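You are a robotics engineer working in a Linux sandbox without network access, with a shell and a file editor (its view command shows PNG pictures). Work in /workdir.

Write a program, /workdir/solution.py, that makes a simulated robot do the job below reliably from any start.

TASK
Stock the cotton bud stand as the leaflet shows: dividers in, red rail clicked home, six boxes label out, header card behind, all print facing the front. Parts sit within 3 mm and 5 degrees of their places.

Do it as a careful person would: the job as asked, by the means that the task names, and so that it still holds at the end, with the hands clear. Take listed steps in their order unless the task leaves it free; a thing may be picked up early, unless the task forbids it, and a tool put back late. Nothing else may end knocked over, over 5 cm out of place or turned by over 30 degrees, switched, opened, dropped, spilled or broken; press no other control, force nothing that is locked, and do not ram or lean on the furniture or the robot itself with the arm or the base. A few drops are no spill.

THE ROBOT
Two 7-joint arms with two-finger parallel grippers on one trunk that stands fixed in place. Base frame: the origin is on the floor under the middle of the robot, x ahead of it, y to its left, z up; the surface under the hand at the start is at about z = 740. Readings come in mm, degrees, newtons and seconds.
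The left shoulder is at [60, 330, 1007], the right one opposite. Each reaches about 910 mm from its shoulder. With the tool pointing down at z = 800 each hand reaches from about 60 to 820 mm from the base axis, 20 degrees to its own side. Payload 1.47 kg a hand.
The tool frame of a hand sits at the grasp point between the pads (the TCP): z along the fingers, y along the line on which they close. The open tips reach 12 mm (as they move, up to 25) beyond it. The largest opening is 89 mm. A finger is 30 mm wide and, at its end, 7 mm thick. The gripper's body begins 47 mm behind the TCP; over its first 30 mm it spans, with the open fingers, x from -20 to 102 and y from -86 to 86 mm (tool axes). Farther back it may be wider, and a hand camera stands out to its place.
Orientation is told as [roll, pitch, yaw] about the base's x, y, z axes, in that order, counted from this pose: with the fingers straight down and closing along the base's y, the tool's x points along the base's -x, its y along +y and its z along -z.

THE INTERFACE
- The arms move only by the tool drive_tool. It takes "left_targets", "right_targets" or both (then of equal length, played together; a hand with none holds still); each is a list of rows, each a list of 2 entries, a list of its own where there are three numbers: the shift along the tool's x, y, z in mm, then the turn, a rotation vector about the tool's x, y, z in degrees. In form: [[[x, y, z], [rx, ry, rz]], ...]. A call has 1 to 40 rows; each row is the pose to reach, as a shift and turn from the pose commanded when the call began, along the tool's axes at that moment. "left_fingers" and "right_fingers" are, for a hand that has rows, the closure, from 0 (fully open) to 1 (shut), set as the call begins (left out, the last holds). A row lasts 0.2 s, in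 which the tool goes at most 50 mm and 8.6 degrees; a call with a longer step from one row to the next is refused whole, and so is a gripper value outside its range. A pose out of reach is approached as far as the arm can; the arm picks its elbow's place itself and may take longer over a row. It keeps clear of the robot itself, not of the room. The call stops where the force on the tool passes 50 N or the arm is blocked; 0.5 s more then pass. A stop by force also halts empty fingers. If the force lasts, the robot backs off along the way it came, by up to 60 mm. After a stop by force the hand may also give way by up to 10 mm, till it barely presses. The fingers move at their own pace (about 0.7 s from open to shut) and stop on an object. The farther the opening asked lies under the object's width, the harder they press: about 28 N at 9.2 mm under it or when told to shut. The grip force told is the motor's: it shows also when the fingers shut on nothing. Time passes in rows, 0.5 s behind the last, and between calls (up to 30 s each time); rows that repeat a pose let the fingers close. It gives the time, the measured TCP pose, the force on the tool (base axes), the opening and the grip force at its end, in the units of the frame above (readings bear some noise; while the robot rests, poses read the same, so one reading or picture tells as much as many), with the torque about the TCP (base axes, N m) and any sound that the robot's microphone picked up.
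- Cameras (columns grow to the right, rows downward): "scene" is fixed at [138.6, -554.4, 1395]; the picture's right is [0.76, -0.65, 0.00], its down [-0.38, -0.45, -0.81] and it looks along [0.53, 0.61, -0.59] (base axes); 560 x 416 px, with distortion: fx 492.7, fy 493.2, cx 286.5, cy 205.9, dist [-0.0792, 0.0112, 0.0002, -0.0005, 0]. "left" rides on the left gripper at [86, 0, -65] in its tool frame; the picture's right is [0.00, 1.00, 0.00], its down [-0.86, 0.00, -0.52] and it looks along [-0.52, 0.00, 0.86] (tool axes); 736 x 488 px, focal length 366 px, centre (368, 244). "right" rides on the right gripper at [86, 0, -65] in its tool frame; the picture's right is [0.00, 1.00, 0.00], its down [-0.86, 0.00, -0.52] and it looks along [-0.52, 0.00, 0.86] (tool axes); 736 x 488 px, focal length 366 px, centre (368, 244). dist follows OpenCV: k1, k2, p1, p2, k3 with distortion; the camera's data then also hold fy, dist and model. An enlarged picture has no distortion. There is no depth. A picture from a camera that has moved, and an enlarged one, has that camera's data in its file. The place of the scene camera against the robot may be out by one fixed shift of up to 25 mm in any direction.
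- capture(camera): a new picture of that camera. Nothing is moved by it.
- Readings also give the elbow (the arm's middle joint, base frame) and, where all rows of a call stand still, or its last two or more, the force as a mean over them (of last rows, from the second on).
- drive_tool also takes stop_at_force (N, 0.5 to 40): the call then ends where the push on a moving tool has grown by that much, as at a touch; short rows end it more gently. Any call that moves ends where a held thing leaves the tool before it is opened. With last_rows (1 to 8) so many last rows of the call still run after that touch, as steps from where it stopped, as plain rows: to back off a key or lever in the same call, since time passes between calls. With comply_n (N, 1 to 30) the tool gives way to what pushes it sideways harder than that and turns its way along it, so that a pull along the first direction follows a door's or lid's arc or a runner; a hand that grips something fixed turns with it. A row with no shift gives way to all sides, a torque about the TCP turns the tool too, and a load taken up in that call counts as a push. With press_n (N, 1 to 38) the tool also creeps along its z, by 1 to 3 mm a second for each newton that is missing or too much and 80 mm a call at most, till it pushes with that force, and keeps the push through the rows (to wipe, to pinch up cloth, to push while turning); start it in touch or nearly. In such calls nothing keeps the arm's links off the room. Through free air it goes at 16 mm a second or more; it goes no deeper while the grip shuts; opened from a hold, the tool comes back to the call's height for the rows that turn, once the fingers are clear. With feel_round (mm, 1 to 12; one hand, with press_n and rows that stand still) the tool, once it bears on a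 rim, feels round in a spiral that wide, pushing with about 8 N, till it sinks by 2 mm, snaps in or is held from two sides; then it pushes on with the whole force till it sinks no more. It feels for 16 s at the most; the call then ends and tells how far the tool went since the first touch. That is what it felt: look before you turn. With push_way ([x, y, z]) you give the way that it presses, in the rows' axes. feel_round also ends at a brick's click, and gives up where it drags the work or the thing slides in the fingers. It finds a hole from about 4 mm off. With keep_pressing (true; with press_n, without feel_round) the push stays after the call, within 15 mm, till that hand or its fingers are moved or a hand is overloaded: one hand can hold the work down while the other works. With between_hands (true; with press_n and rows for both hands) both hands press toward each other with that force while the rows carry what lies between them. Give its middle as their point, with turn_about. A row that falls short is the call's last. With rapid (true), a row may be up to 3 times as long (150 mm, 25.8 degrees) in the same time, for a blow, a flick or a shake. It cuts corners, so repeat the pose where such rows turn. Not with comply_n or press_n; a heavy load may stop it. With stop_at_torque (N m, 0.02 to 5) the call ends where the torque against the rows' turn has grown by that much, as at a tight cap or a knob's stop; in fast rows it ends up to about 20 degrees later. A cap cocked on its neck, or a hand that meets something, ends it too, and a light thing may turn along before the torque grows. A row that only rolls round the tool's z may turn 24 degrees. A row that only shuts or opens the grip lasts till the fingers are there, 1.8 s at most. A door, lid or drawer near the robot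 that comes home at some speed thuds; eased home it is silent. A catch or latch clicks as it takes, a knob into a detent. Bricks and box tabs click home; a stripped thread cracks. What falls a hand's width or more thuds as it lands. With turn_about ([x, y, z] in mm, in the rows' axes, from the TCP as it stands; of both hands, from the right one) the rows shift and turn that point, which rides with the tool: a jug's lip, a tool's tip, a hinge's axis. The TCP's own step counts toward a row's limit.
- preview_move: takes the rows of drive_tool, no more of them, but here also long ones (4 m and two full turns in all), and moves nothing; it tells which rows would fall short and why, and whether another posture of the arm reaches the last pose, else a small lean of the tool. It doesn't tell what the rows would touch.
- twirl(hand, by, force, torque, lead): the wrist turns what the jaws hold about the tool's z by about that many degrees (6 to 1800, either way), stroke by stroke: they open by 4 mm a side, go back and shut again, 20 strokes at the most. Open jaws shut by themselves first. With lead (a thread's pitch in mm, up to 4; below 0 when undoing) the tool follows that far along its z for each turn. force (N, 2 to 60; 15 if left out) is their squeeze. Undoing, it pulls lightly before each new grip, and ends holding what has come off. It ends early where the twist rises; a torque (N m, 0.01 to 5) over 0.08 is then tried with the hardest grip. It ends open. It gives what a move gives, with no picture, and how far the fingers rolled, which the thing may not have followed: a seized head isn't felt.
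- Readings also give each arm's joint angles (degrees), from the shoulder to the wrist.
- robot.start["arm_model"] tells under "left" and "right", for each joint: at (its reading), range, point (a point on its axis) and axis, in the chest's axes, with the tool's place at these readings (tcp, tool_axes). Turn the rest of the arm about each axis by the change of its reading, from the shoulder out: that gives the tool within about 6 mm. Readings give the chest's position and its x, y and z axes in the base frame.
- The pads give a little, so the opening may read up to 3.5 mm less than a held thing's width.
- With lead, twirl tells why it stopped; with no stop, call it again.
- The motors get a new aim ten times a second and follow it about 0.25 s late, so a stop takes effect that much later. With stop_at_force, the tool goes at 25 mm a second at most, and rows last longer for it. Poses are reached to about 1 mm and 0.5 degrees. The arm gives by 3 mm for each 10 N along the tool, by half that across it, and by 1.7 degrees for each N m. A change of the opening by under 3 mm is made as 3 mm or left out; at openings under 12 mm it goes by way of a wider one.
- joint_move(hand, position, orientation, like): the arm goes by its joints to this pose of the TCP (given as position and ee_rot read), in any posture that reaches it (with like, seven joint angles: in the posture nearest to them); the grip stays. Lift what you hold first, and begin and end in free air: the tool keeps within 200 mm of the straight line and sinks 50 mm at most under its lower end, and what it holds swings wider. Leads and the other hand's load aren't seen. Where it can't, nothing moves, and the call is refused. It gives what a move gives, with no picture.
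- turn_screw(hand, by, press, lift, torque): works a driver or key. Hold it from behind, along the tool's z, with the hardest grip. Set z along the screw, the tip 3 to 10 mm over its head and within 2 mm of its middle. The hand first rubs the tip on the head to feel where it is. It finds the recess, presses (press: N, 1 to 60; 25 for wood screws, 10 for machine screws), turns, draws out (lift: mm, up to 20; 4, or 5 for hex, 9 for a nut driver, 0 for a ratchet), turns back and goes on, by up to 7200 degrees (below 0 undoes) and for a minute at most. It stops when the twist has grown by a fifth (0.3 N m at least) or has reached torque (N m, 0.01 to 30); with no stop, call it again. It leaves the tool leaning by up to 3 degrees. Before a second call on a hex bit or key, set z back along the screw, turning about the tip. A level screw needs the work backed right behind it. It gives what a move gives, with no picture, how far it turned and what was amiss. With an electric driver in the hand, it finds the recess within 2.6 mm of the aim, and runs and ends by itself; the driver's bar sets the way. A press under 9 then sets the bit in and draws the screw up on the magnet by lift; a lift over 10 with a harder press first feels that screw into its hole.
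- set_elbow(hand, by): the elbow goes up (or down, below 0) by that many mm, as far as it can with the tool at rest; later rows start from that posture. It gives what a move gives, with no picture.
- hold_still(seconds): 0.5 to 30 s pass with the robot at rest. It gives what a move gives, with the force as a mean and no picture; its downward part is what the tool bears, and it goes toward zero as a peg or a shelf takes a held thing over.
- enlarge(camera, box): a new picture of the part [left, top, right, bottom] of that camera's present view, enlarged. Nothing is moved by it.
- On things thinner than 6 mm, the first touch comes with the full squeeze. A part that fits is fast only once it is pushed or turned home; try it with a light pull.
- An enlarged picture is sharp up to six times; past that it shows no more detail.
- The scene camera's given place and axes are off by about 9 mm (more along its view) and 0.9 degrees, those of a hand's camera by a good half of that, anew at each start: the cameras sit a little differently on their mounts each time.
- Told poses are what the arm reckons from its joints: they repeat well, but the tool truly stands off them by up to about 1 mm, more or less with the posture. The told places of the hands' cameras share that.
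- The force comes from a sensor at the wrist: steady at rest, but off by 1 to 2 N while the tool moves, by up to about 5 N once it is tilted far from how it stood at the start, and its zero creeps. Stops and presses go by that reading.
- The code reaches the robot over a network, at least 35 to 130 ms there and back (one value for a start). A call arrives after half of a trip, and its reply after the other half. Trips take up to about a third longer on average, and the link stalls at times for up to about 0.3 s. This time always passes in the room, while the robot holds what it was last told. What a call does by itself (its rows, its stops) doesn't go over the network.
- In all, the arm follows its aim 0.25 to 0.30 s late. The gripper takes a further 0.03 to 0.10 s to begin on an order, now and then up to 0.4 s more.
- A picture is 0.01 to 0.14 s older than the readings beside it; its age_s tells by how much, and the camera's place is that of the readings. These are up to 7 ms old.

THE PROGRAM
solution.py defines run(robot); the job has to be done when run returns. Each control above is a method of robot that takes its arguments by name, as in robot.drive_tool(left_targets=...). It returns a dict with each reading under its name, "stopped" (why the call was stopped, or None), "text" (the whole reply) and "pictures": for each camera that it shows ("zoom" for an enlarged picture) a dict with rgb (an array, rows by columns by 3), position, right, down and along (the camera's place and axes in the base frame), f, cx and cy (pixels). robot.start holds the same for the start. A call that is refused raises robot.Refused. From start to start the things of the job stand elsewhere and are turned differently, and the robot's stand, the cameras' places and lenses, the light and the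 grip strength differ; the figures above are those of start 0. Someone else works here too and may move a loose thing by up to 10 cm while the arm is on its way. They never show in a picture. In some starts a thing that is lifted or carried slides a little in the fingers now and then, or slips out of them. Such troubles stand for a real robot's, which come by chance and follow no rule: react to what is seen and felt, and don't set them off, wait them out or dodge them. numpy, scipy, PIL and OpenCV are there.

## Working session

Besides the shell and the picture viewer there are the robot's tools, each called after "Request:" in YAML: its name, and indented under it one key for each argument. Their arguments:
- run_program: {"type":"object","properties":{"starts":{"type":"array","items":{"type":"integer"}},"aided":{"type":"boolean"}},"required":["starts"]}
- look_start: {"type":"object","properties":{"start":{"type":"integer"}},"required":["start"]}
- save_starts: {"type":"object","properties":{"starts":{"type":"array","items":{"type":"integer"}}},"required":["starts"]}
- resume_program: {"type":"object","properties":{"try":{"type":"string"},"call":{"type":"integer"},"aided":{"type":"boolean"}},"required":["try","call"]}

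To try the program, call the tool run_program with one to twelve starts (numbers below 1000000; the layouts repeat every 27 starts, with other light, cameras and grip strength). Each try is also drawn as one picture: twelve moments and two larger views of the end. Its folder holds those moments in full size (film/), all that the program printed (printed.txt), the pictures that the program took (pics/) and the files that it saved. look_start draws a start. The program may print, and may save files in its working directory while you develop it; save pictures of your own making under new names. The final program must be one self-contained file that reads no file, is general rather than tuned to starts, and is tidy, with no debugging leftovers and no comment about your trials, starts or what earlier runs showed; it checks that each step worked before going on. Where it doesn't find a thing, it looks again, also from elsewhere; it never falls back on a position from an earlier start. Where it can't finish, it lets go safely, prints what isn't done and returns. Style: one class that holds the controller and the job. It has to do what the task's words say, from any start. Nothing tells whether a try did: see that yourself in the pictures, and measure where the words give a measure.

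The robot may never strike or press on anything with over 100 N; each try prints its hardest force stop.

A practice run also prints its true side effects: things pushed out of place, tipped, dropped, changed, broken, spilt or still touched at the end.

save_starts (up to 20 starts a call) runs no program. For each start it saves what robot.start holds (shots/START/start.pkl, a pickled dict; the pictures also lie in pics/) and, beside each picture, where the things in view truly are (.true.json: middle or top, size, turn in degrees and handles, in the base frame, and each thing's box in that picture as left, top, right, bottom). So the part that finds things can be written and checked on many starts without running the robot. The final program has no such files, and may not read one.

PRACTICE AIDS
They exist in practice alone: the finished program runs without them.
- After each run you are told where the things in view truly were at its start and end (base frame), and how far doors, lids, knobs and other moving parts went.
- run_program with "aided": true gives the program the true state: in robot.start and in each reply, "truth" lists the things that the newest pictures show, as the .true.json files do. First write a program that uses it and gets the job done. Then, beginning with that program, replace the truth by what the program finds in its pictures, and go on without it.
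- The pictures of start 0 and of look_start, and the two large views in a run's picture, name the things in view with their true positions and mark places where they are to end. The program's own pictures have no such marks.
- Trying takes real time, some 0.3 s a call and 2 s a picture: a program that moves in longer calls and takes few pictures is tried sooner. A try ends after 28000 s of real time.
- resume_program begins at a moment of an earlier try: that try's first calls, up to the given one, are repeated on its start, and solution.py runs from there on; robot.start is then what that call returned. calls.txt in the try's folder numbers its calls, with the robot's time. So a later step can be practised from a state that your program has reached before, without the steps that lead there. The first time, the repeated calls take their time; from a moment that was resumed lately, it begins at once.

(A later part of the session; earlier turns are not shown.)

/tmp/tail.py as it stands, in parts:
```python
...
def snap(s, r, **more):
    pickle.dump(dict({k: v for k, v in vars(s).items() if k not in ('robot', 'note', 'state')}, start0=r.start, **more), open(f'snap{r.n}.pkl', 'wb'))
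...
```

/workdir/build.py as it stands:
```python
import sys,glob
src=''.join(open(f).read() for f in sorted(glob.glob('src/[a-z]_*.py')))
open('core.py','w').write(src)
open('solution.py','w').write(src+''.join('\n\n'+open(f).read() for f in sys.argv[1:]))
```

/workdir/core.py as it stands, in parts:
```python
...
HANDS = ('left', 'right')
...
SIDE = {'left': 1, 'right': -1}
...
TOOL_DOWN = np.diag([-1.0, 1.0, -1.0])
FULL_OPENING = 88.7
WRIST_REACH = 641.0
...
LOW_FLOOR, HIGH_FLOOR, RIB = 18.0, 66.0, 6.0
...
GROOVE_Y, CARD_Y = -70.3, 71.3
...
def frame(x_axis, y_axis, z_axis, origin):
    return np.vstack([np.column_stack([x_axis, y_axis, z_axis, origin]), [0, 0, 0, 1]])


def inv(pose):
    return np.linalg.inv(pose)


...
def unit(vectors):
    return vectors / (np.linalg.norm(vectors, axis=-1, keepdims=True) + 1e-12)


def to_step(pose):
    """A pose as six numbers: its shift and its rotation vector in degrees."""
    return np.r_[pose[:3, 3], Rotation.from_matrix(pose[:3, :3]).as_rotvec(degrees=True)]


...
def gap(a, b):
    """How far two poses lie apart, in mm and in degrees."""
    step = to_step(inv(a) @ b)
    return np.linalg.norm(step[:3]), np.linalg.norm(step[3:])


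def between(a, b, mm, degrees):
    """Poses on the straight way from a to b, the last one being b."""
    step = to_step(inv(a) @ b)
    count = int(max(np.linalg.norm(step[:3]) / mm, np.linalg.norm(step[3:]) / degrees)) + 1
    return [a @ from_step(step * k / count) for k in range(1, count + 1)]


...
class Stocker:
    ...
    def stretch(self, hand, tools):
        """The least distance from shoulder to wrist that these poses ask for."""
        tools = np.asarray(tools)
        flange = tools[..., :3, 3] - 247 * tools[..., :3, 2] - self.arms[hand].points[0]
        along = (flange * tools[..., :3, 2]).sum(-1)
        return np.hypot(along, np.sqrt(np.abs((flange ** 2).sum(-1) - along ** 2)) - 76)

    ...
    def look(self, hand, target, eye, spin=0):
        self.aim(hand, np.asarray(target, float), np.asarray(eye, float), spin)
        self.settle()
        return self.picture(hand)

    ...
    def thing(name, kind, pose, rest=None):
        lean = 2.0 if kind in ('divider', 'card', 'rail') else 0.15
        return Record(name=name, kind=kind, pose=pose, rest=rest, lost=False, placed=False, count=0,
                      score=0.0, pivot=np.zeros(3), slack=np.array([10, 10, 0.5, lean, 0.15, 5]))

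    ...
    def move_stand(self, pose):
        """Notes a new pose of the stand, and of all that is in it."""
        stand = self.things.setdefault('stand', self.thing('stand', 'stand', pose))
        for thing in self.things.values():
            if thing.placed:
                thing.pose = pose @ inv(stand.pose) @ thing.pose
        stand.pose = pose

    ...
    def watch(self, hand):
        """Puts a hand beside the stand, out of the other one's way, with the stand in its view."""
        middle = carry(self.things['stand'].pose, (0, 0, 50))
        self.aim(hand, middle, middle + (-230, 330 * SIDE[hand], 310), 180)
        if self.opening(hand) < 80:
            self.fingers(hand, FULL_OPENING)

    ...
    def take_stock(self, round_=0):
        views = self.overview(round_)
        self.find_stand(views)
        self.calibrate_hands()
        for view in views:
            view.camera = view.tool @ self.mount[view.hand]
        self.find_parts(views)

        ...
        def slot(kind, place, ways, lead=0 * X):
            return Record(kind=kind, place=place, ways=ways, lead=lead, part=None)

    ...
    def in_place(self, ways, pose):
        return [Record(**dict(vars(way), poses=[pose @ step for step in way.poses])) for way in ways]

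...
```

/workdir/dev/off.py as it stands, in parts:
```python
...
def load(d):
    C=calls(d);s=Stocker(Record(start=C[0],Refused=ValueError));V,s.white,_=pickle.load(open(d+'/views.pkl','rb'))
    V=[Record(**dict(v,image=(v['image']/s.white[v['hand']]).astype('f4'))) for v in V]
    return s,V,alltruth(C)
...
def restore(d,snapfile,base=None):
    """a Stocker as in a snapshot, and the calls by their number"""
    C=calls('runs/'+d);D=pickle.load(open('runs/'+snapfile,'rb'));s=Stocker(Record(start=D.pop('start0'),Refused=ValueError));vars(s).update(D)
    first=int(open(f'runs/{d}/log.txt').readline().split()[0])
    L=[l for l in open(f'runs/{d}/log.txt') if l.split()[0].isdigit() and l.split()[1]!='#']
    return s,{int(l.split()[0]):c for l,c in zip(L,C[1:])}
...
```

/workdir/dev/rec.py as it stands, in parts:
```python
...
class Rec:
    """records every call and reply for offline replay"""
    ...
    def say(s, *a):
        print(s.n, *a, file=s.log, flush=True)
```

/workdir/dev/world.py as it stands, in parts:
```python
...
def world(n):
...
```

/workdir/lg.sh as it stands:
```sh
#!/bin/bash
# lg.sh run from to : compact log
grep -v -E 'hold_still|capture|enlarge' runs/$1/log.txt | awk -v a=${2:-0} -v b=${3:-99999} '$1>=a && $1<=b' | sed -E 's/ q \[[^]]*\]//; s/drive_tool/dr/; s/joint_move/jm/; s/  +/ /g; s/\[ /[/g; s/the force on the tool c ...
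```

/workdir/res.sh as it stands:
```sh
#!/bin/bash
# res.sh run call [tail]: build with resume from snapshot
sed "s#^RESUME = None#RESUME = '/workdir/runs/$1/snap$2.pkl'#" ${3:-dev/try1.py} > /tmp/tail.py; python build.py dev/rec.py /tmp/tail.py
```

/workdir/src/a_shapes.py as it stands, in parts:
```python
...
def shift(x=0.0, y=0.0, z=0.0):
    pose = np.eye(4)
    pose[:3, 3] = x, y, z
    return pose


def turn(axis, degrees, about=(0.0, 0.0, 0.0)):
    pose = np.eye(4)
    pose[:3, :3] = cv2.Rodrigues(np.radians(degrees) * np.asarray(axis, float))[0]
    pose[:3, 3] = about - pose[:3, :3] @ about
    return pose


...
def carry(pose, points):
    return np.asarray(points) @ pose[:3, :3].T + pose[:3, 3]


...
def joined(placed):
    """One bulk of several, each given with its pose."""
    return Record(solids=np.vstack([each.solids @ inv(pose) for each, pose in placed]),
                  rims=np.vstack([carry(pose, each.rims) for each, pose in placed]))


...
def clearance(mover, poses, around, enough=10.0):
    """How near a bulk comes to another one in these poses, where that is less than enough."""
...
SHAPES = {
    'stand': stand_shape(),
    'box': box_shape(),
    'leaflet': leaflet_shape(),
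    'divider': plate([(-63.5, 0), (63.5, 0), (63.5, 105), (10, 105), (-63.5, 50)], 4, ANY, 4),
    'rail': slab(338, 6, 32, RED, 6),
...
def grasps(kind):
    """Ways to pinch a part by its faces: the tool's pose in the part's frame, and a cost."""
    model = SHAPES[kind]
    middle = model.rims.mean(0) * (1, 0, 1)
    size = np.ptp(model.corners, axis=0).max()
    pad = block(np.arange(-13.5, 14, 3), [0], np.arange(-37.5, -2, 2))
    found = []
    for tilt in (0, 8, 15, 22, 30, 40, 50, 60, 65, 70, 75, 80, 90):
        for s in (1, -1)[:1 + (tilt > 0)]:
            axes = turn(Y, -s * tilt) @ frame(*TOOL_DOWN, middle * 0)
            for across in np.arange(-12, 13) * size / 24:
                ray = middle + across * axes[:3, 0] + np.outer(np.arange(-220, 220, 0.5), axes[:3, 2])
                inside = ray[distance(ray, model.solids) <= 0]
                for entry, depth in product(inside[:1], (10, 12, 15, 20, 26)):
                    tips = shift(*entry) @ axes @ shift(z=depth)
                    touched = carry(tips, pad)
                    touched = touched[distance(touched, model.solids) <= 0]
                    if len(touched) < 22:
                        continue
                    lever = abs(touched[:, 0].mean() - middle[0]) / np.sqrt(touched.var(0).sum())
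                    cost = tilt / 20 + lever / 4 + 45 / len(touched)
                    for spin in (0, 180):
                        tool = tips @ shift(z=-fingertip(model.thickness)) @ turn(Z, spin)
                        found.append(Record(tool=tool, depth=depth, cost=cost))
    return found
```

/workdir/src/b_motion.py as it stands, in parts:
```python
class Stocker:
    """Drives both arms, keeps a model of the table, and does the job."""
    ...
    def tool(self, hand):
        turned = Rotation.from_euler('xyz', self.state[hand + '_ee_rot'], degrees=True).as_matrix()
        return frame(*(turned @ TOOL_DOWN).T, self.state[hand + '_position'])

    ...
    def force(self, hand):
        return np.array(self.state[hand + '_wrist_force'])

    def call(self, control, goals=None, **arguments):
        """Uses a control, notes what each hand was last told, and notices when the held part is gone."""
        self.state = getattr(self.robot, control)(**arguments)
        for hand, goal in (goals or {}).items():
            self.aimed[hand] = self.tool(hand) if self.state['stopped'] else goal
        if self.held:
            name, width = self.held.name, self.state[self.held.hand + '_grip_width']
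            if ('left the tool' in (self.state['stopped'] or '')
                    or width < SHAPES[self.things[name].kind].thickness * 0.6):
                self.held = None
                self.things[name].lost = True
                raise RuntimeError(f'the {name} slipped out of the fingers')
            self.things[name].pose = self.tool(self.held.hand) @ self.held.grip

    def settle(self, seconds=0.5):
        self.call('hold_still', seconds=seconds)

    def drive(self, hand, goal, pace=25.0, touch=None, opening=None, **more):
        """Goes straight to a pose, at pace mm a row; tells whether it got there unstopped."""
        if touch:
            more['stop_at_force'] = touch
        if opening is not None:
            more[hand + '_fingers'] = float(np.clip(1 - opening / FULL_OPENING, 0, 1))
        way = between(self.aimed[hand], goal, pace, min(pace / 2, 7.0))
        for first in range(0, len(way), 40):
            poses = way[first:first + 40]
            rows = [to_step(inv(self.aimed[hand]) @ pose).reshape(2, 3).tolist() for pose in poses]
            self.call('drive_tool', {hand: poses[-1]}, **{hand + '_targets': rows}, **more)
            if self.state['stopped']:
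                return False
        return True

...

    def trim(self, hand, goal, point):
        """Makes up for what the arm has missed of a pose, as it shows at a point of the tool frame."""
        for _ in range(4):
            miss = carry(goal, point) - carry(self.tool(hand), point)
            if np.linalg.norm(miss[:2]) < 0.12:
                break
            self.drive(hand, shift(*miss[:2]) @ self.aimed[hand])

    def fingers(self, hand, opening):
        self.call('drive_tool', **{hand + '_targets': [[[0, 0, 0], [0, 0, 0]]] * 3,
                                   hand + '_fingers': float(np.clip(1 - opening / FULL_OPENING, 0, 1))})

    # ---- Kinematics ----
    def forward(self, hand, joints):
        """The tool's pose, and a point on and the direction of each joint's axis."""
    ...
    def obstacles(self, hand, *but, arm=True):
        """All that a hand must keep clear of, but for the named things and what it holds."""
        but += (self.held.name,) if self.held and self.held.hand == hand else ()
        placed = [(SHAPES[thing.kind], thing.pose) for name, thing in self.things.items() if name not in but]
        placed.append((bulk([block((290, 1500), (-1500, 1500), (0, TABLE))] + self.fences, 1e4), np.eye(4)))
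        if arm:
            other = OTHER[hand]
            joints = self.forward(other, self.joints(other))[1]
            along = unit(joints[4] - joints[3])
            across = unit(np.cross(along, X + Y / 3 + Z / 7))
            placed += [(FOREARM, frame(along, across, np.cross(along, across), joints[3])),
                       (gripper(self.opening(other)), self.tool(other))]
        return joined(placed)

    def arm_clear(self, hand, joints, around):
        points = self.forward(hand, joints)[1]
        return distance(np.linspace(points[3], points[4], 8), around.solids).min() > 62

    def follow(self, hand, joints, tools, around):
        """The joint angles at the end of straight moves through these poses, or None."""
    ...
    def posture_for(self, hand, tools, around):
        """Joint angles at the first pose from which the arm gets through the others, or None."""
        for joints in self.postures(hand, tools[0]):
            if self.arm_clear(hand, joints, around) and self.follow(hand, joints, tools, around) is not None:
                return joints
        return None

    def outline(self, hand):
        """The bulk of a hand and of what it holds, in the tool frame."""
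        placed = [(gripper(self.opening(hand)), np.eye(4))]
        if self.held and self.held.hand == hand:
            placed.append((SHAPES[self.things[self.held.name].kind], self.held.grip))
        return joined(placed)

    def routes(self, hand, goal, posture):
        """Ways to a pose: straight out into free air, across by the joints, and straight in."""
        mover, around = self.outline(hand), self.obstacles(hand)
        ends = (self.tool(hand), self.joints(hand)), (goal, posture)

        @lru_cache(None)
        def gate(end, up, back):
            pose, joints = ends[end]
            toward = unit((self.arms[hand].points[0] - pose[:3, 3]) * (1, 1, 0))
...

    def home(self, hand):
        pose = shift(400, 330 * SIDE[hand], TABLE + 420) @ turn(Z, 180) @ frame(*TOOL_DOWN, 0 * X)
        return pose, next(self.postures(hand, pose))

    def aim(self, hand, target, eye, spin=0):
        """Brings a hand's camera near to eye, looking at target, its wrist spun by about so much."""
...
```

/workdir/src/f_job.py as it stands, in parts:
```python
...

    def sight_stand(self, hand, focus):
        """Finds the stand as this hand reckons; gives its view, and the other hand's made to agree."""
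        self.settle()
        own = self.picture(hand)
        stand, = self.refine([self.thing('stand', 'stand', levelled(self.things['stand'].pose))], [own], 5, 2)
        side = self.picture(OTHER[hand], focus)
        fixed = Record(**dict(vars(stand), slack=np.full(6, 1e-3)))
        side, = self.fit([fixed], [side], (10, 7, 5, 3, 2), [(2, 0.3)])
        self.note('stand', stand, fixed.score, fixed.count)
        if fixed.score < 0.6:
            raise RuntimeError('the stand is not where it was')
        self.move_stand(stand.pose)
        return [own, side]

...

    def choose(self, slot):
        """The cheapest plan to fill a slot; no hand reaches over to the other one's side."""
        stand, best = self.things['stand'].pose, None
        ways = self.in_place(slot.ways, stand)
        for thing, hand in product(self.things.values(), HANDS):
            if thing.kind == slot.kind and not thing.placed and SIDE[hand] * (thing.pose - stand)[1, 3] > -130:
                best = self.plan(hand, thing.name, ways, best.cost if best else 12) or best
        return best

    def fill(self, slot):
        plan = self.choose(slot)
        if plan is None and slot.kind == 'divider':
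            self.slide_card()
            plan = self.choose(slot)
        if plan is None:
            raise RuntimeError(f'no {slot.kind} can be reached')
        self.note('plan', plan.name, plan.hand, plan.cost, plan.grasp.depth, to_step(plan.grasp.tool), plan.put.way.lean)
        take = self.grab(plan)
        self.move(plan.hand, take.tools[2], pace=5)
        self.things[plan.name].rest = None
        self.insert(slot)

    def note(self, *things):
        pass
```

```bash
cd /workdir; ./lg.sh 023_start0 132 | cut -c1-330; python - <<'E'
from dev.off import *
s,K=restore('023_start0','023_start0/snap137.pkl')
print(K[137][2]['text'][-500:])
E
```

```text
132 dr right t 265.7 [463.0, 112.7, 823.7] [0.3, 0.1, -82.4] F [0.3, -0.4, -0.1] w 25.5 0.0 
133 dr right t 268.3 [463.4, 113.1, 786.1] [0.2, 0.1, -82.4] F [0.1, -0.1, 0.0] w 25.5 0.0 
134 dr right t 270.0 [463.5, 113.1, 786.3] [0.3, 0.1, -82.4] F [0.3, 0.2, 0.1] w 6.1 26.8 
135 dr right t 271.7 [462.8, 112.9, 807.1] [0.2, 0.1, -82.4] F [0.3, -0.4, -0.7] w 6.1 27.2 
136 dr right t 273.0 [463.0, 113.0, 836.9] [0.2, 0.1, -82.4] F [0.2, -0.5, -0.6] w 6.1 27.0 
137 jm right t 274.8 [538.2, 91.9, 867.4] [0.0, -3.7, -92.6] F [0.0, -0.1, 0.0] w 0.0 22.4 stopped (right hand): the held thing left the tool; the commanded pose 
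56.0, 328.9, 1305.1]
right_position: [538.2, 91.9, 867.4]
right_ee_rot: [0.0, -3.7, -92.6]
right_wrist_force: [0.0, -0.1, 0.0]
right_ft_torque: [0.0, 0.0, 0.0]
right_grip_width: 0.0
right_grip_force: 22.4
right_joint angles: [42.6, 40.6, -0.4, 74.9, -2.6, 67.1, -44.1]
right_elbow: [230.0, -173.9, 1195.0]
chest position: [0.0, -0.2, 1006.9]
chest axes: [[1.0, 0.0, 0.0], [0.0, 1.0, 0.0], [0.0, 0.0, 1.0]]
stopped (right hand): the held thing left the tool; the commanded pose is now the measured one
```

View /workdir/runs/023_start0/film.png

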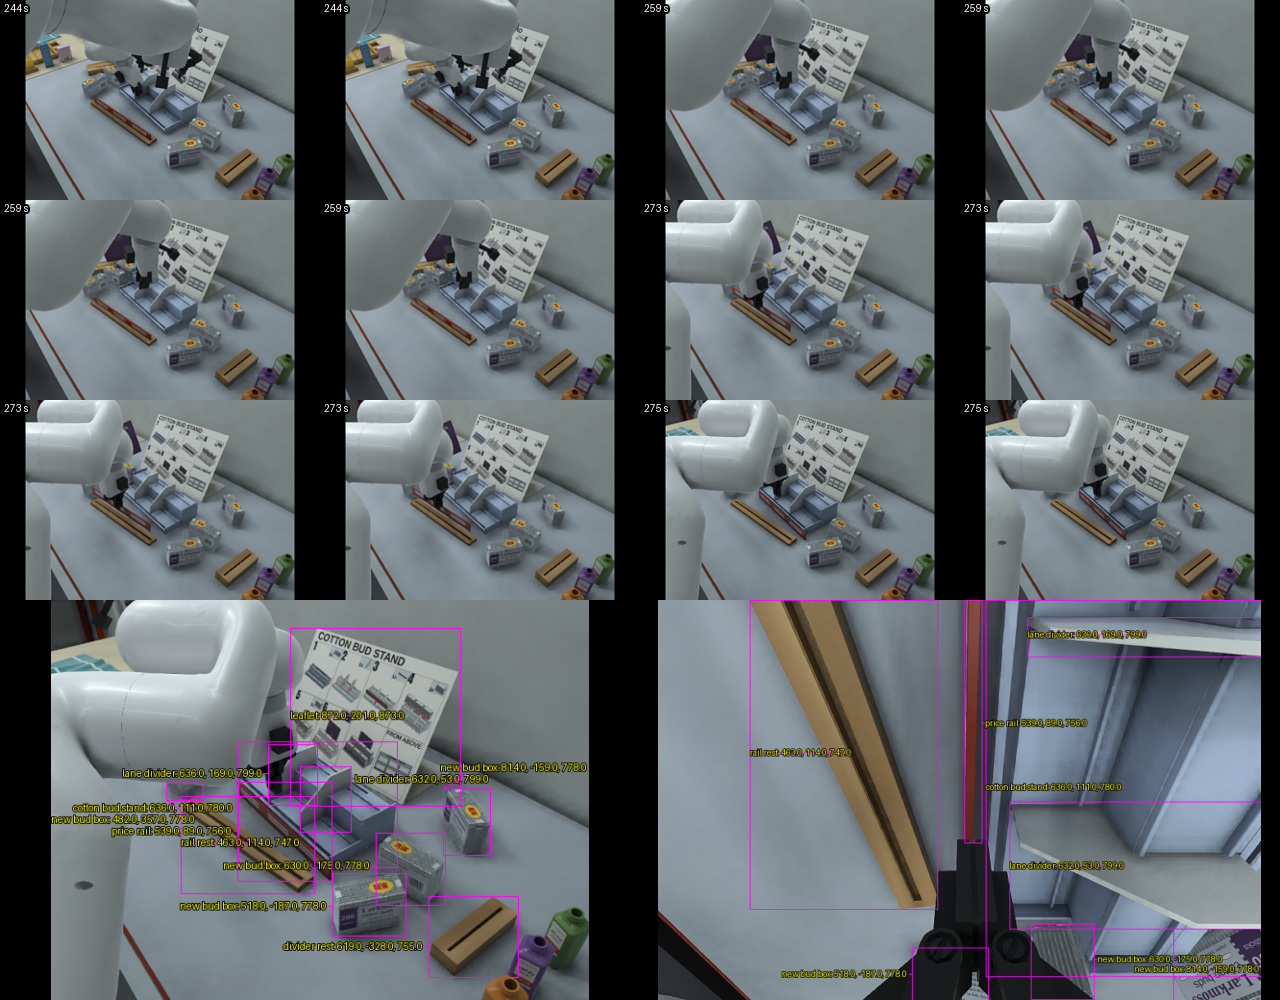

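Request:
resume_program:
  try: "018_start0"
  call: 120
  aided: true

```text
start 0: the program ran to its end; ended at 273 s after 16 calls; force stops 0; side effects: none; picture: runs/024_start0/film.png
truly, at the start (base frame, mm): cotton bud stand middle [636.0, 111.0, 780.0], turned -93.0 degrees; lane divider middle [631.0, 505.0, 798.0], turned -17.0 degrees; lane divider middle [619.0, -329.0, 798.0], turned -3.0 degrees; header card middle [643.0, 544.0, 841.0], turned -17.0 degrees; new bud box middle [482.0, 357.0, 778.0], turned -167.0 degrees; new bud box middle [593.0, 369.0, 778.0], turned 103.0 degrees; new bud box middle [668.0, 378.0, 778.0], turned -84.0 degrees; new bud box middle [518.0, -187.0, 778.0], turned -27.0 degrees; new bud box middle [630.0, -175.0, 778.0], turned 98.0 degrees; new bud box middle [814.0, -159.0, 778.0], turned -120.0 degrees; price rail middle [463.0, 114.0, 761.0], turned -82.0 degrees; rail rest middle [463.0, 114.0, 747.0], turned -82.0 degrees
truly, at the end (base frame, mm): cotton bud stand middle [636.0, 111.0, 780.0], turned -93.0 degrees; lane divider middle [636.0, 169.0, 799.0], turned -3.0 degrees; lane divider middle [632.0, 53.0, 799.0], turned -3.0 degrees; header card middle [722.0, 520.0, 863.0], turned -17.0 degrees; new bud box middle [482.0, 357.0, 778.0], turned -167.0 degrees; new bud box middle [593.0, 369.0, 778.0], turned 103.0 degrees; new bud box middle [668.0, 378.0, 778.0], turned -84.0 degrees; new bud box middle [518.0, -187.0, 778.0], turned -27.0 degrees; new bud box middle [630.0, -175.0, 778.0], turned 98.0 degrees; new bud box middle [814.0, -159.0, 778.0], turned -120.0 degrees; price rail middle [463.0, 114.0, 761.0], turned -82.0 degrees; rail rest middle [463.0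, 114.0, 747.0], turned -82.0 degrees; leaflet middle [872.0, 201.0, 873.0], turned -86.0 degrees

    ~~~~~~~~~^^^^^^^^^^^^^^^^^^^^^^
  File "solution.py", line 398, in move
    arrived = self.drive(hand, goal, pace, touch, opening)
  File "solution.py", line 391, in drive
    self.call('drive_tool', {hand: poses[-1]}, **{hand + '_targets': rows}, **more)
    ~~~~~~~~~^^^^^^^^^^^^^^^^^^^^^^^^^^^^^^^^^^^^^^^^^^^^^^^^^^^^^^^^^^^^^^^^^^^^^^
  File "solution.py", line 375, in call
    raise RuntimeError(f'the {name} slipped out of the fingers')
RuntimeError: the rail slipped out of the fingers

cpu 1.022890817 calls 136
```

```bash
cd /workdir; ./lg.sh 024_start0 132 | cut -c1-330; ./lg.sh 018_start0 101 106; ./lg.sh 013_start0 50 62
```

```text
132 dr right t 265.6 [462.7, 113.6, 823.5] [0.0, -0.2, -82.4] F [0.5, -0.2, -0.1] w 25.5 0.2 
133 dr right t 268.3 [462.8, 113.3, 786.0] [0.0, -0.2, -82.4] F [0.2, -0.1, 0.1] w 25.5 0.2 
134 dr right t 269.9 [462.8, 113.4, 786.3] [0.0, -0.2, -82.4] F [0.1, -0.1, 0.2] w 6.1 26.9 
135 dr right t 271.6 [462.8, 113.1, 807.3] [0.0, -0.2, -82.4] F [0.4, -0.1, -0.1] w 5.1 1.3 
136 dr right t 272.5 [462.5, 112.8, 814.0] [-0.1, -0.2, -82.4] F [-0.1, -0.4, -0.4] w 0.0 22.5 stopped in row 1 (right hand): the held thing left the tool; the comma 
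101 dr left t 212.1 [581.0, 519.8, 802.5] [0.0, 15.0, 162.6] F [-0.3, -0.1, 0.4] w 4.1 25.3 
102 dr left t 214.2 [580.3, 519.6, 834.6] [0.0, 15.0, 162.6] F [-0.2, -0.2, -0.1] w 4.1 25.7 
103 dr left t 215.9 [551.5, 509.3, 893.8] [0.1, 14.9, 162.6] F [-0.2, -0.2, -0.3] w 4.1 26.3 
104 jm left t 218.2 [582.8, 170.5, 935.1] [0.2, 15.2, 177.2] F [-0.3, -0.2, -0.2] w 4.1 25.1 
105 dr left t 219.9 [582.8, 170.8, 874.7] [0.2, 15.1, 177.2] F [-0.3, -0.1, -0.1] w 4.1 26.4 
51 # close look [right divider [618.6 -328.9 745.8] [-0. 0. -2.8] s=0.82 n=102] [divider rest [618.7 -329. 740. ] [-0. 0. -2.7] s=0.93 n=70]
52 dr right t 112.8 [618.8, -329.1, 890.1] [0.0, 0.1, 176.8] F [-0.1, 0.1, -0.1] w 23.5 0.0 
53 dr right t 116.1 [618.2, -328.5, 840.6] [0.0, 0.0, 177.3] F [0.0, 0.0, 0.1] w 23.5 0.2 
54 dr right t 117.8 [618.6, -328.4, 842.4] [-0.1, -0.2, 177.3] F [-0.9, -0.4, 3.9] w 4.1 25.5 
55 dr right t 119.9 [618.6, -329.0, 873.4] [-0.1, -0.1, 177.3] F [0.0, 0.2, -0.7] w 4.1 25.5 
56 dr right t 121.4 [618.1, -329.1, 932.8] [-0.1, -0.2, 177.3] F [-0.1, 0.0, -0.8] w 4.1 25.7 
57 jm right t 123.5 [628.2, 53.5, 943.4] [0.0, 0.0, 177.3] F [0.0, 0.0, -0.6] w 4.1 25.6 
58 dr right t 124.5 [628.6, 52.9, 915.4] [0.0, 0.0, 177.2] F [0.3, -0.1, -0.1] w 4.1 25.6 
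60 # stand [stand [636.8 110.2 740.1] [-0. -0.1 -92.8] s=0.97 n=538]
61 # side [stand [636.8 110.2 740.1] [-0. -0.1 -92.8] s=0.95 n=480]
61 # measured [stand [636.8 110.2 740.1] [-0. -0.1 -92.8] s=0.97 n=1018] [right divider [629. 52.6 819.4] [-0.1 -0. -2.9] s=0.88 n=194] [0.67 0.01 0.83 -0.06 -0.01 -0.08]
62 dr right t 127.6 [628.7, 52.8, 913.4] [0.0, 0.0, 177.2] F [0.3, 0.0, -0.4] w 4.1 25.7 
```

```bash
cd /workdir && python - <<'E'
p='src/a_shapes.py';s=open(p).read()
s=s.replace("product(inside[:1], (10, 12, 15, 20, 26))","product(inside[:1], (10, 12, 15, 18, 26, 34, 42))")
s=s.replace("cost = tilt / 20 + lever / 4 + 45 / len(touched)","cost = tilt / 20 + lever / 4 + 45 / len(touched) + 20 / depth")
open(p,'w').write(s)
E
python build.py; cat > t.py <<'E'
from dev.world import *
G=grasps('card');tools=np.array([g.tool for g in G]);deep=np.array([g.depth>=26 for g in G])
for n in range(27):
    s=world(n);S=s.things['stand'].pose;slot=s.slots[-1]
    def st(P):
        w=s.in_place(slot.ways,P)[0];v=np.max([s.stretch('left',p@tools) for p in w.poses],0)
        high=np.array([carry(g.tool,(0,0,0))[2]>165 for g in G])
        return v[deep&high].min()
    if st(S)<625: continue
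    around=joined([(SHAPES[t.kind],t.pose) for k,t in s.things.items() if k not in('stand','rail')])
    out=[]
    for P in [S]+[S@turn(Z,a,208*X) for a in (3,6,9,12)]+[S@shift(y=-d) for d in (15,30,45)]:
        out.append(f"{st(P):.0f}/{clearance(SHAPES['stand'],[P],around,60):.0f}")
    print(n,S[:2,3],out,flush=True)
E
export OMP_NUM_THREADS=1 OPENBLAS_NUM_THREADS=1; python t.py
```

```text
2 [692.  91.] ['651/25', '630/26', '608/23', '584/21', '557/19', '636/13', '621/-1', '606/-5']
4 [679.  33.] ['631/20', '605/18', '577/14', '548/11', '519/7', '616/7', '601/0', '586/0']
8 [716.  98.] ['649/21', '625/21', '598/4', '569/-5', '540/-5', '634/22', '619/11', '604/-3']
10 [669.  41.] ['647/17', '626/30', '603/23', '579/26', '552/25', '632/26', '617/24', '603/15']
11 [700.  94.] ['633/26', '609/23', '581/7', '553/-5', '524/-5', '618/27', '603/15', '588/1']
14 [704. 151.] ['648/23', '627/21', '606/17', '582/15', '557/14', '633/22', '618/23', '604/17']
15 [739.  -6.] ['698/32', '670/35', '641/37', '612/38', '584/37', '683/33', '668/32', '653/17']
19 [753.  85.] ['681/28', '655/29', '626/29', '598/28', '569/25', '666/21', '651/9', '636/0']
21 [706. -38.] ['630/17', '602/-1', '573/-5', '545/-5', '517/0', '615/4', '600/-4', '586/-5']
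23 [693. 108.] ['638/35', '615/36', '592/35', '566/33', '538/19', '623/34', '608/20', '593/7']
```

```bash
cd /workdir && python - <<'E'
p='src/b_motion.py';s=open(p).read()
a=s.index("    def drive(self");b=s.index("    def trim(")
s=s[:a]+'''    def play(self, hand, way, touch=None, opening=None):
        """Goes through poses, one a row; tells whether it got to the last one unstopped."""
        more = {'stop_at_force': touch} if touch else {}
        if opening is not None:
            more[hand + '_fingers'] = float(np.clip(1 - opening / FULL_OPENING, 0, 1))
        for first in range(0, len(way), 40):
            poses = way[first:first + 40]
            rows = [to_step(inv(self.aimed[hand]) @ pose).reshape(2, 3).tolist() for pose in poses]
            self.call('drive_tool', {hand: poses[-1]}, **{hand + '_targets': rows}, **more)
            if self.state['stopped']:
                return False
        return True

    def drive(self, hand, goal, pace=25.0, touch=None, opening=None):
        """Goes straight to a pose, at pace mm a row; tells whether it got there unstopped."""
        return self.play(hand, between(self.aimed[hand], goal, pace, min(pace / 2, 7.0)), touch, opening)

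    def move(self, hand, goal, pace=25.0, touch=None, opening=None):
        """Goes straight to a pose through free air."""
        self.arrive(hand, goal, self.drive(hand, goal, pace, touch, opening))

    def arrive(self, hand, goal, unstopped):
        mm, degrees = gap(self.tool(hand), goal)
        if not unstopped or mm > 5 or degrees > 2.5:
            raise RuntimeError(f'the {hand} hand did not get through')

'''+s[b:]
s=s.replace('''        self.call('drive_tool', **{hand + '_targets': [[[0, 0, 0], [0, 0, 0]]] * 3,
                                   hand + '_fingers': float(np.clip(1 - opening / FULL_OPENING, 0, 1))})
''','''        self.play(hand, [self.aimed[hand]] * 3, opening=opening)
''')
s=s.replace('''        if self.held and self.held.hand == hand:
            placed.append((SHAPES''','''        if self.holds(hand):
            placed.append((SHAPES''')
s=s.replace("if self.held and self.held.hand == hand else ()","if self.holds(hand) else ()")
s=s.replace('''    def call(self, control''','''    def holds(self, hand):
        return self.held is not None and self.held.hand == hand

    def call(self, control''')
a=s.index("    def routes(");b=s.index("    def home(")
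s=s[:a]+'''    def sweep(self, hand, first, last):
        """The tool's poses between two postures; a load goes straight, and turns about the vertical."""
        shares = np.linspace(0, 1, int(np.abs(last - first).max() / 0.06) + 2)
        tools = [self.forward(hand, first + share * (last - first))[0] for share in shares]
        if not self.holds(hand):
            return tools
        spin = sum(to_step(b @ inv(a))[5] for a, b in zip(tools, tools[1:]))
        tilt, way = to_step(inv(turn(Z, spin) @ tools[0]) @ tools[-1])[3:], (tools[-1] - tools[0])[:3, 3]
        shares = np.linspace(0, 1, int(max(np.linalg.norm(way) / 20, (abs(spin) + np.linalg.norm(tilt)) / 6)) + 2)
        return [shift(*way * t) @ turn(Z, spin * t, tools[0][:3, 3]) @ tools[0] @ turn(tilt, t) for t in shares]

    def routes(self, hand, goal, posture):
        """Ways to a pose: straight out into free air, across, and straight in."""
        mover, around = self.outline(hand), self.obstacles(hand)
        ends = (self.tool(hand), self.joints(hand)), (goal, posture)

        @lru_cache(None)
        def gate(end, up, back):
            pose, joints = ends[end]
            toward = unit((self.arms[hand].points[0] - pose[:3, 3]) * (1, 1, 0))
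            via = shift(*(up * Z + back * toward)) @ pose
            if up + back and self.stretch(hand, via) > WRIST_REACH:
                return None
            if clearance(mover, [via], around, 20) < 20:
                return None
            least = min(clearance(mover, [pose], around) - 1.5, 8)
            if clearance(mover, between(pose, via, 10, 5), around) < least:
                return None
            joints = self.follow(hand, joints, [pose, via], around)
            return None if joints is None else (via, joints)

        offsets = list(product((0, 15, 30, 55, 80, 110, 150, 210), (0, 30, 70, 140, 220)))
        for out, into in sorted(product(offsets, offsets), key=lambda pair: np.sum(np.square(pair))):
            if gate(0, *out) and gate(1, *into):
                (start, first), (end, last) = gate(0, *out), gate(1, *into)
                tools = self.sweep(hand, first, last)
                order = np.argsort(np.arange(len(tools)) % 5, kind='stable')
                if any(clearance(mover, [tools[i]], around, 17) < 17 for i in order):
                    continue
                if self.holds(hand):
                    free = self.follow(hand, first, tools, around) is not None
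                else:
                    free = all(self.arm_clear(hand, joints, around) for joints in np.linspace(first, last, 12))
                if free:
                    yield Record(start=start, end=end, first=first, last=last, tools=tools)

    def travel(self, hand, goal, posture):
        """Takes a hand and its load to a pose, by way of its home where there is no direct route."""
        if max(gap(self.tool(hand), goal)) < 2:
            return
        route = next(self.routes(hand, goal, posture), None)
        if route is None:
            self.pass_along(hand, next(self.routes(hand, *self.home(hand)), None))
            route = next(self.routes(hand, goal, posture), None)
        self.pass_along(hand, route)
        if gap(route.end, goal)[0] > 1:
            self.move(hand, goal, pace=12)

    def pass_along(self, hand, route):
        if route is None:
            raise RuntimeError(f'the {hand} hand has no free route')
        if gap(self.tool(hand), route.start)[0] > 1:
            self.move(hand, route.start, pace=12)
        if not self.holds(hand):
            turns = np.abs(route.last - route.first) * (1, 1, 1, 1, 1, 1, 0.4)
            for joints in np.linspace(route.first, route.last, int(turns.max()) + 2)[1:]:
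                self.swing(hand, route.end if np.allclose(joints, route.last) else self.forward(hand, joints)[0], joints)
        else:
            self.arrive(hand, route.end, self.play(hand, route.tools[1:-1] + [route.end]))

    def swing(self, hand, pose, joints):
        """Goes to a pose by the joints, or in rows along the same way where that is refused."""
        angles = Rotation.from_matrix(pose[:3, :3] @ TOOL_DOWN).as_euler('xyz', degrees=True)
        try:
            self.call('joint_move', {hand: pose}, hand=hand, position=pose[:3, 3].tolist(),
                      orientation=angles.tolist(), like=np.degrees(joints).tolist())
        except self.robot.Refused:
            tools = [self.aimed[hand]] + self.sweep(hand, self.joints(hand), joints)[1:-1] + [pose]
            self.play(hand, [step for a, b in zip(tools, tools[1:]) for step in between(a, b, 45, 8)])
        self.arrive(hand, pose, not self.state['stopped'])

'''+s[b:]
s=s.replace('''            if ('left the tool' in (self.state['stopped'] or '')
                    or width < SHAPES[self.things[name].kind].thickness * 0.6):
                self.held = None
''','''            if ('left the tool' in (self.state['stopped'] or '')
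                    or width < SHAPES[self.things[name].kind].thickness * 0.6):
                self.things[name].pose = self.tool(self.held.hand) @ self.held.grip
                self.held = None
''')
open(p,'w').write(s)

p='src/f_job.py';s=open(p).read()
s=s.replace('''    def choose(self, slot):''','''    def card_stretch(self, stand):
        """How far the left arm has to reach, at best, to put the card into a stand that stands so."""
        tools = np.array([grasp.tool for grasp in grasps('card') if grasp.depth > 25 and grasp.tool[2, 3] > 165])
        poses = self.in_place(self.slots[-1].ways, stand)[0].poses
        return np.max([self.stretch('left', pose @ tools) for pose in poses], axis=0).min()

    def draw_stand(self):
        """Pulls the left end of a stand nearer, behind its rail, till the card's slot is within reach."""
        for _ in range(4):
            stand = self.things['stand'].pose
            if self.card_stretch(stand) < WRIST_REACH - 5:
                return
            around = joined([(SHAPES[thing.kind], thing.pose) for thing in self.things.values()
                             if not thing.placed and thing.name != 'stand'])
            poses = [stand]
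            while (self.card_stretch(poses[-1]) > WRIST_REACH - 12 and len(poses) < 22
                   and clearance(SHAPES['stand'], poses[-1:], around) > 6):
                poses.append(poses[-1] @ turn(Z, 0.5, 208 * X))
            self.watch('right')
            self.fingers('left', 0)
            around = self.obstacles('left')
            hooks = [shift(-135, GROOVE_Y + 19, LOW_FLOOR + 29) @ turn(Z, spin) @ frame(*TOOL_DOWN, 0 * X) for spin in (180, 0)]
            for hook in hooks:
                above = shift(z=30) @ stand @ hook
                posture = self.posture_for('left', [above, stand @ hook, poses[-1] @ hook], around)
                if posture is not None:
                    break
            else:
                raise RuntimeError('the stand is out of reach')
            self.travel('left', above, posture)
            self.sight_stand('left')
            self.move('left', stand @ hook, pace=4, touch=4)
            self.play('left', [pose @ shift(y=-3) @ hook for pose in poses], touch=25)
            self.note('pulled', len(poses), self.force('left'))
            self.move('left', shift(*3 * stand[:3, 1]) @ self.aimed['left'], pace=3)
            self.move('left', shift(z=40) @ self.aimed['left'], pace=8)
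            self.move_stand(poses[-1])
            self.sight_stand('left', span=25)

    def choose(self, slot):''')
s=s.replace('''    def sight_stand(self, hand, focus):''','''    def sight_stand(self, hand, focus=None, span=5):''')
s=s.replace("[own], 5, 2)","[own], span, span * 0.4)")
s=s.replace('''    def fill(self, slot):
''','''    def fill(self, slot):
        if slot.kind == 'box' and not any(thing.placed for thing in self.things.values() if thing.kind == 'box'):
            self.draw_stand()
''')
open(p,'w').write(s)
E
cat > dev/try1.py <<'E'
RESUME = None
def run(robot):
    r = Rec(robot); first = i = 0
    if RESUME:
        d = pickle.load(open(RESUME, 'rb')); r.start = d.pop('start0'); first = d.pop('i'); r.n = int(RESUME.split('snap')[1][:-4])
        s = Stocker(r); d.pop('slots', 0); vars(s).update(d); s.state = robot.start
        s.settle(); s.aimed = {h: s.tool(h) for h in HANDS}
    else: s = Stocker(r)
    s.note = lambda *a: r.say('#', *map(desc, a))
    try:
        if not RESUME:
            s.take_stock()
            for t in s.things.values(): s.note(t)
        for i, slot in list(enumerate(s.slots))[first:]:
            snap(s, r, i=i)
            s.fill(slot)
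        print('DONE')
    except Exception as e:
        print('slot', i, repr(e)[:150]); s.note(traceback.format_exc()); snap(s, r, i=i)
        for t in s.things.values():
            if t.lost:
                p = t.pose[:3, 3] * (1, 1, 0) + 780 * Z; s.note('lost at', t)
                for h, eye in (('left', (-120, 140, 300)), ('right', (-120, -140, 300))):
                    try: s.fingers(h, 88); s.look(h, p, p + eye); s.aim(h, p, p + (-230, 330 * SIDE[h], 310), 180)
                    except Exception as e: s.note(repr(e))
    print('cpu', round(time.process_time()), 'calls', r.n)
E
./res.sh 018_start0 120
```

```text
(no output)
```

Request:
resume_program:
  try: "018_start0"
  call: 120
  aided: true

```text
start 0: the program crashed; ended at 248 s after 1 calls; force stops 0; side effects: none; picture: runs/025_start0/film.png
truly, at the start (base frame, mm): cotton bud stand middle [636.0, 111.0, 780.0], turned -93.0 degrees; lane divider middle [631.0, 505.0, 798.0], turned -17.0 degrees; lane divider middle [619.0, -329.0, 798.0], turned -3.0 degrees; header card middle [643.0, 544.0, 841.0], turned -17.0 degrees; new bud box middle [482.0, 357.0, 778.0], turned -167.0 degrees; new bud box middle [593.0, 369.0, 778.0], turned 103.0 degrees; new bud box middle [668.0, 378.0, 778.0], turned -84.0 degrees; new bud box middle [518.0, -187.0, 778.0], turned -27.0 degrees; new bud box middle [630.0, -175.0, 778.0], turned 98.0 degrees; new bud box middle [814.0, -159.0, 778.0], turned -120.0 degrees; price rail middle [463.0, 114.0, 761.0], turned -82.0 degrees; rail rest middle [463.0, 114.0, 747.0], turned -82.0 degrees
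truly, at the end (base frame, mm): cotton bud stand middle [636.0, 111.0, 780.0], turned -93.0 degrees; lane divider middle [636.0, 169.0, 799.0], turned -3.0 degrees; lane divider middle [632.0, 53.0, 799.0], turned -3.0 degrees; header card middle [722.0, 520.0, 863.0], turned -17.0 degrees; new bud box middle [482.0, 357.0, 778.0], turned -167.0 degrees; new bud box middle [593.0, 369.0, 778.0], turned 103.0 degrees; new bud box middle [668.0, 378.0, 778.0], turned -84.0 degrees; new bud box middle [518.0, -187.0, 778.0], turned -27.0 degrees; new bud box middle [630.0, -175.0, 778.0], turned 98.0 degrees; new bud box middle [814.0, -159.0, 778.0], turned -120.0 degrees; price rail middle [463.0, 114.0, 761.0], turned -82.0 degrees; rail rest middle [463.0, 114.0, 747.0], turned -82.0 degrees; leaflet middle [872.0, 201.0, 873.0], turned -86.0 degrees; card rest middle [637.0, 524.0, 755.0], turned -17.0 degrees; divider rest middle [619.0, -328.0, 755.0], turned -3.0 degrees; almond tester middle [520.0, -435.0, 792.0], turned -10.0 degrees
slot 2 NameError("name 'snap' is not defined")
Traceback (most recent call last):
  File "solution.py", line 1397, in run
    snap(s, r, i=i)
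    ^^^^
NameError: name 'snap' is not defined. Did you mean: 'shape'?

During handling of the above exception, another exception occurred:

Traceback (most recent call last):
  File "solution.py", line 1401, in run
    print('slot', i, repr(e)[:150]); s.note(traceback.format_exc()); snap(s, r, i=i)
                                     ~~~~~~^^^^^^^^^^^^^^^^^^^^^^^^
  File "solution.py", line 1391, in <lambda>
    s.note = lambda *a: r.say('#', *map(desc, a))
                                        ^^^^
NameError: name 'desc' is not defined
```

```bash
cd /workdir && cat >> dev/rec.py <<'E'
def desc(t):
    if isinstance(t, Record) and hasattr(t, 'pose'):
        p = t.pose; e = Rotation.from_matrix(p[:3, :3]).as_euler('xyz', degrees=True)
        return f'[{t.name} {p[:3,3].round(1)} {e.round(1)} s={t.score:.2f} n={t.count}]'
    return round(t, 2) if isinstance(t, float) else t
def snap(s, r, **more):
    pickle.dump(dict({k: v for k, v in vars(s).items() if k not in ('robot', 'note', 'state')}, start0=r.start, **more), open(f'snap{r.n}.pkl', 'wb'))
E
./res.sh 018_start0 120; python -m pyflakes solution.py 2>/dev/null | head
```

```text
(no output)
```

Request:
resume_program:
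  try: "018_start0"
  call: 120
  aided: true

```text
start 0: the program ran to its end; ended at 630 s after 206 calls; force stops 0; side effects: bs buds5 is still touched; picture: runs/026_start0/film.png
truly, at the start (base frame, mm): cotton bud stand middle [636.0, 111.0, 780.0], turned -93.0 degrees; lane divider middle [631.0, 505.0, 798.0], turned -17.0 degrees; lane divider middle [619.0, -329.0, 798.0], turned -3.0 degrees; header card middle [643.0, 544.0, 841.0], turned -17.0 degrees; new bud box middle [482.0, 357.0, 778.0], turned -167.0 degrees; new bud box middle [593.0, 369.0, 778.0], turned 103.0 degrees; new bud box middle [668.0, 378.0, 778.0], turned -84.0 degrees; new bud box middle [518.0, -187.0, 778.0], turned -27.0 degrees; new bud box middle [630.0, -175.0, 778.0], turned 98.0 degrees; new bud box middle [814.0, -159.0, 778.0], turned -120.0 degrees; price rail middle [463.0, 114.0, 761.0], turned -82.0 degrees; rail rest middle [463.0, 114.0, 747.0], turned -82.0 degrees
truly, at the end (base frame, mm): cotton bud stand middle [636.0, 111.0, 780.0], turned -93.0 degrees; lane divider middle [637.0, 168.0, 798.0], turned -3.0 degrees; lane divider middle [632.0, 53.0, 798.0], turned -3.0 degrees; header card middle [722.0, 520.0, 863.0], turned -17.0 degrees; new bud box middle [667.0, 225.0, 844.0], turned -93.0 degrees; new bud box middle [593.0, 113.0, 796.0], turned -92.0 degrees; new bud box middle [661.0, 109.0, 844.0], turned -93.0 degrees; new bud box middle [656.0, -4.0, 844.0], turned -93.0 degrees; new bud box middle [596.0, 227.0, 796.0], turned -93.0 degrees; new bud box middle [587.0, -11.0, 896.0], turned -93.0 degrees; price rail middle [566.0, 114.0, 762.0], turned -93.0 degrees; rail rest middle [463.0, 114.0,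 747.0], turned -82.0 degrees; divider rest middle [619.0, -328.0, 755.0], turned -3.0 degrees; leaflet middle [872.0, 201.0, 873.0], turned -86.0 degrees; wild fig tester middle [605.0, -425.0, 792.0], turned -78.0 degrees; almond tester middle [520.0, -435.0, 792.0], turned -10.0 degrees
slot 8 RuntimeError('the stand is not where it was')
cpu 34 calls 326
```

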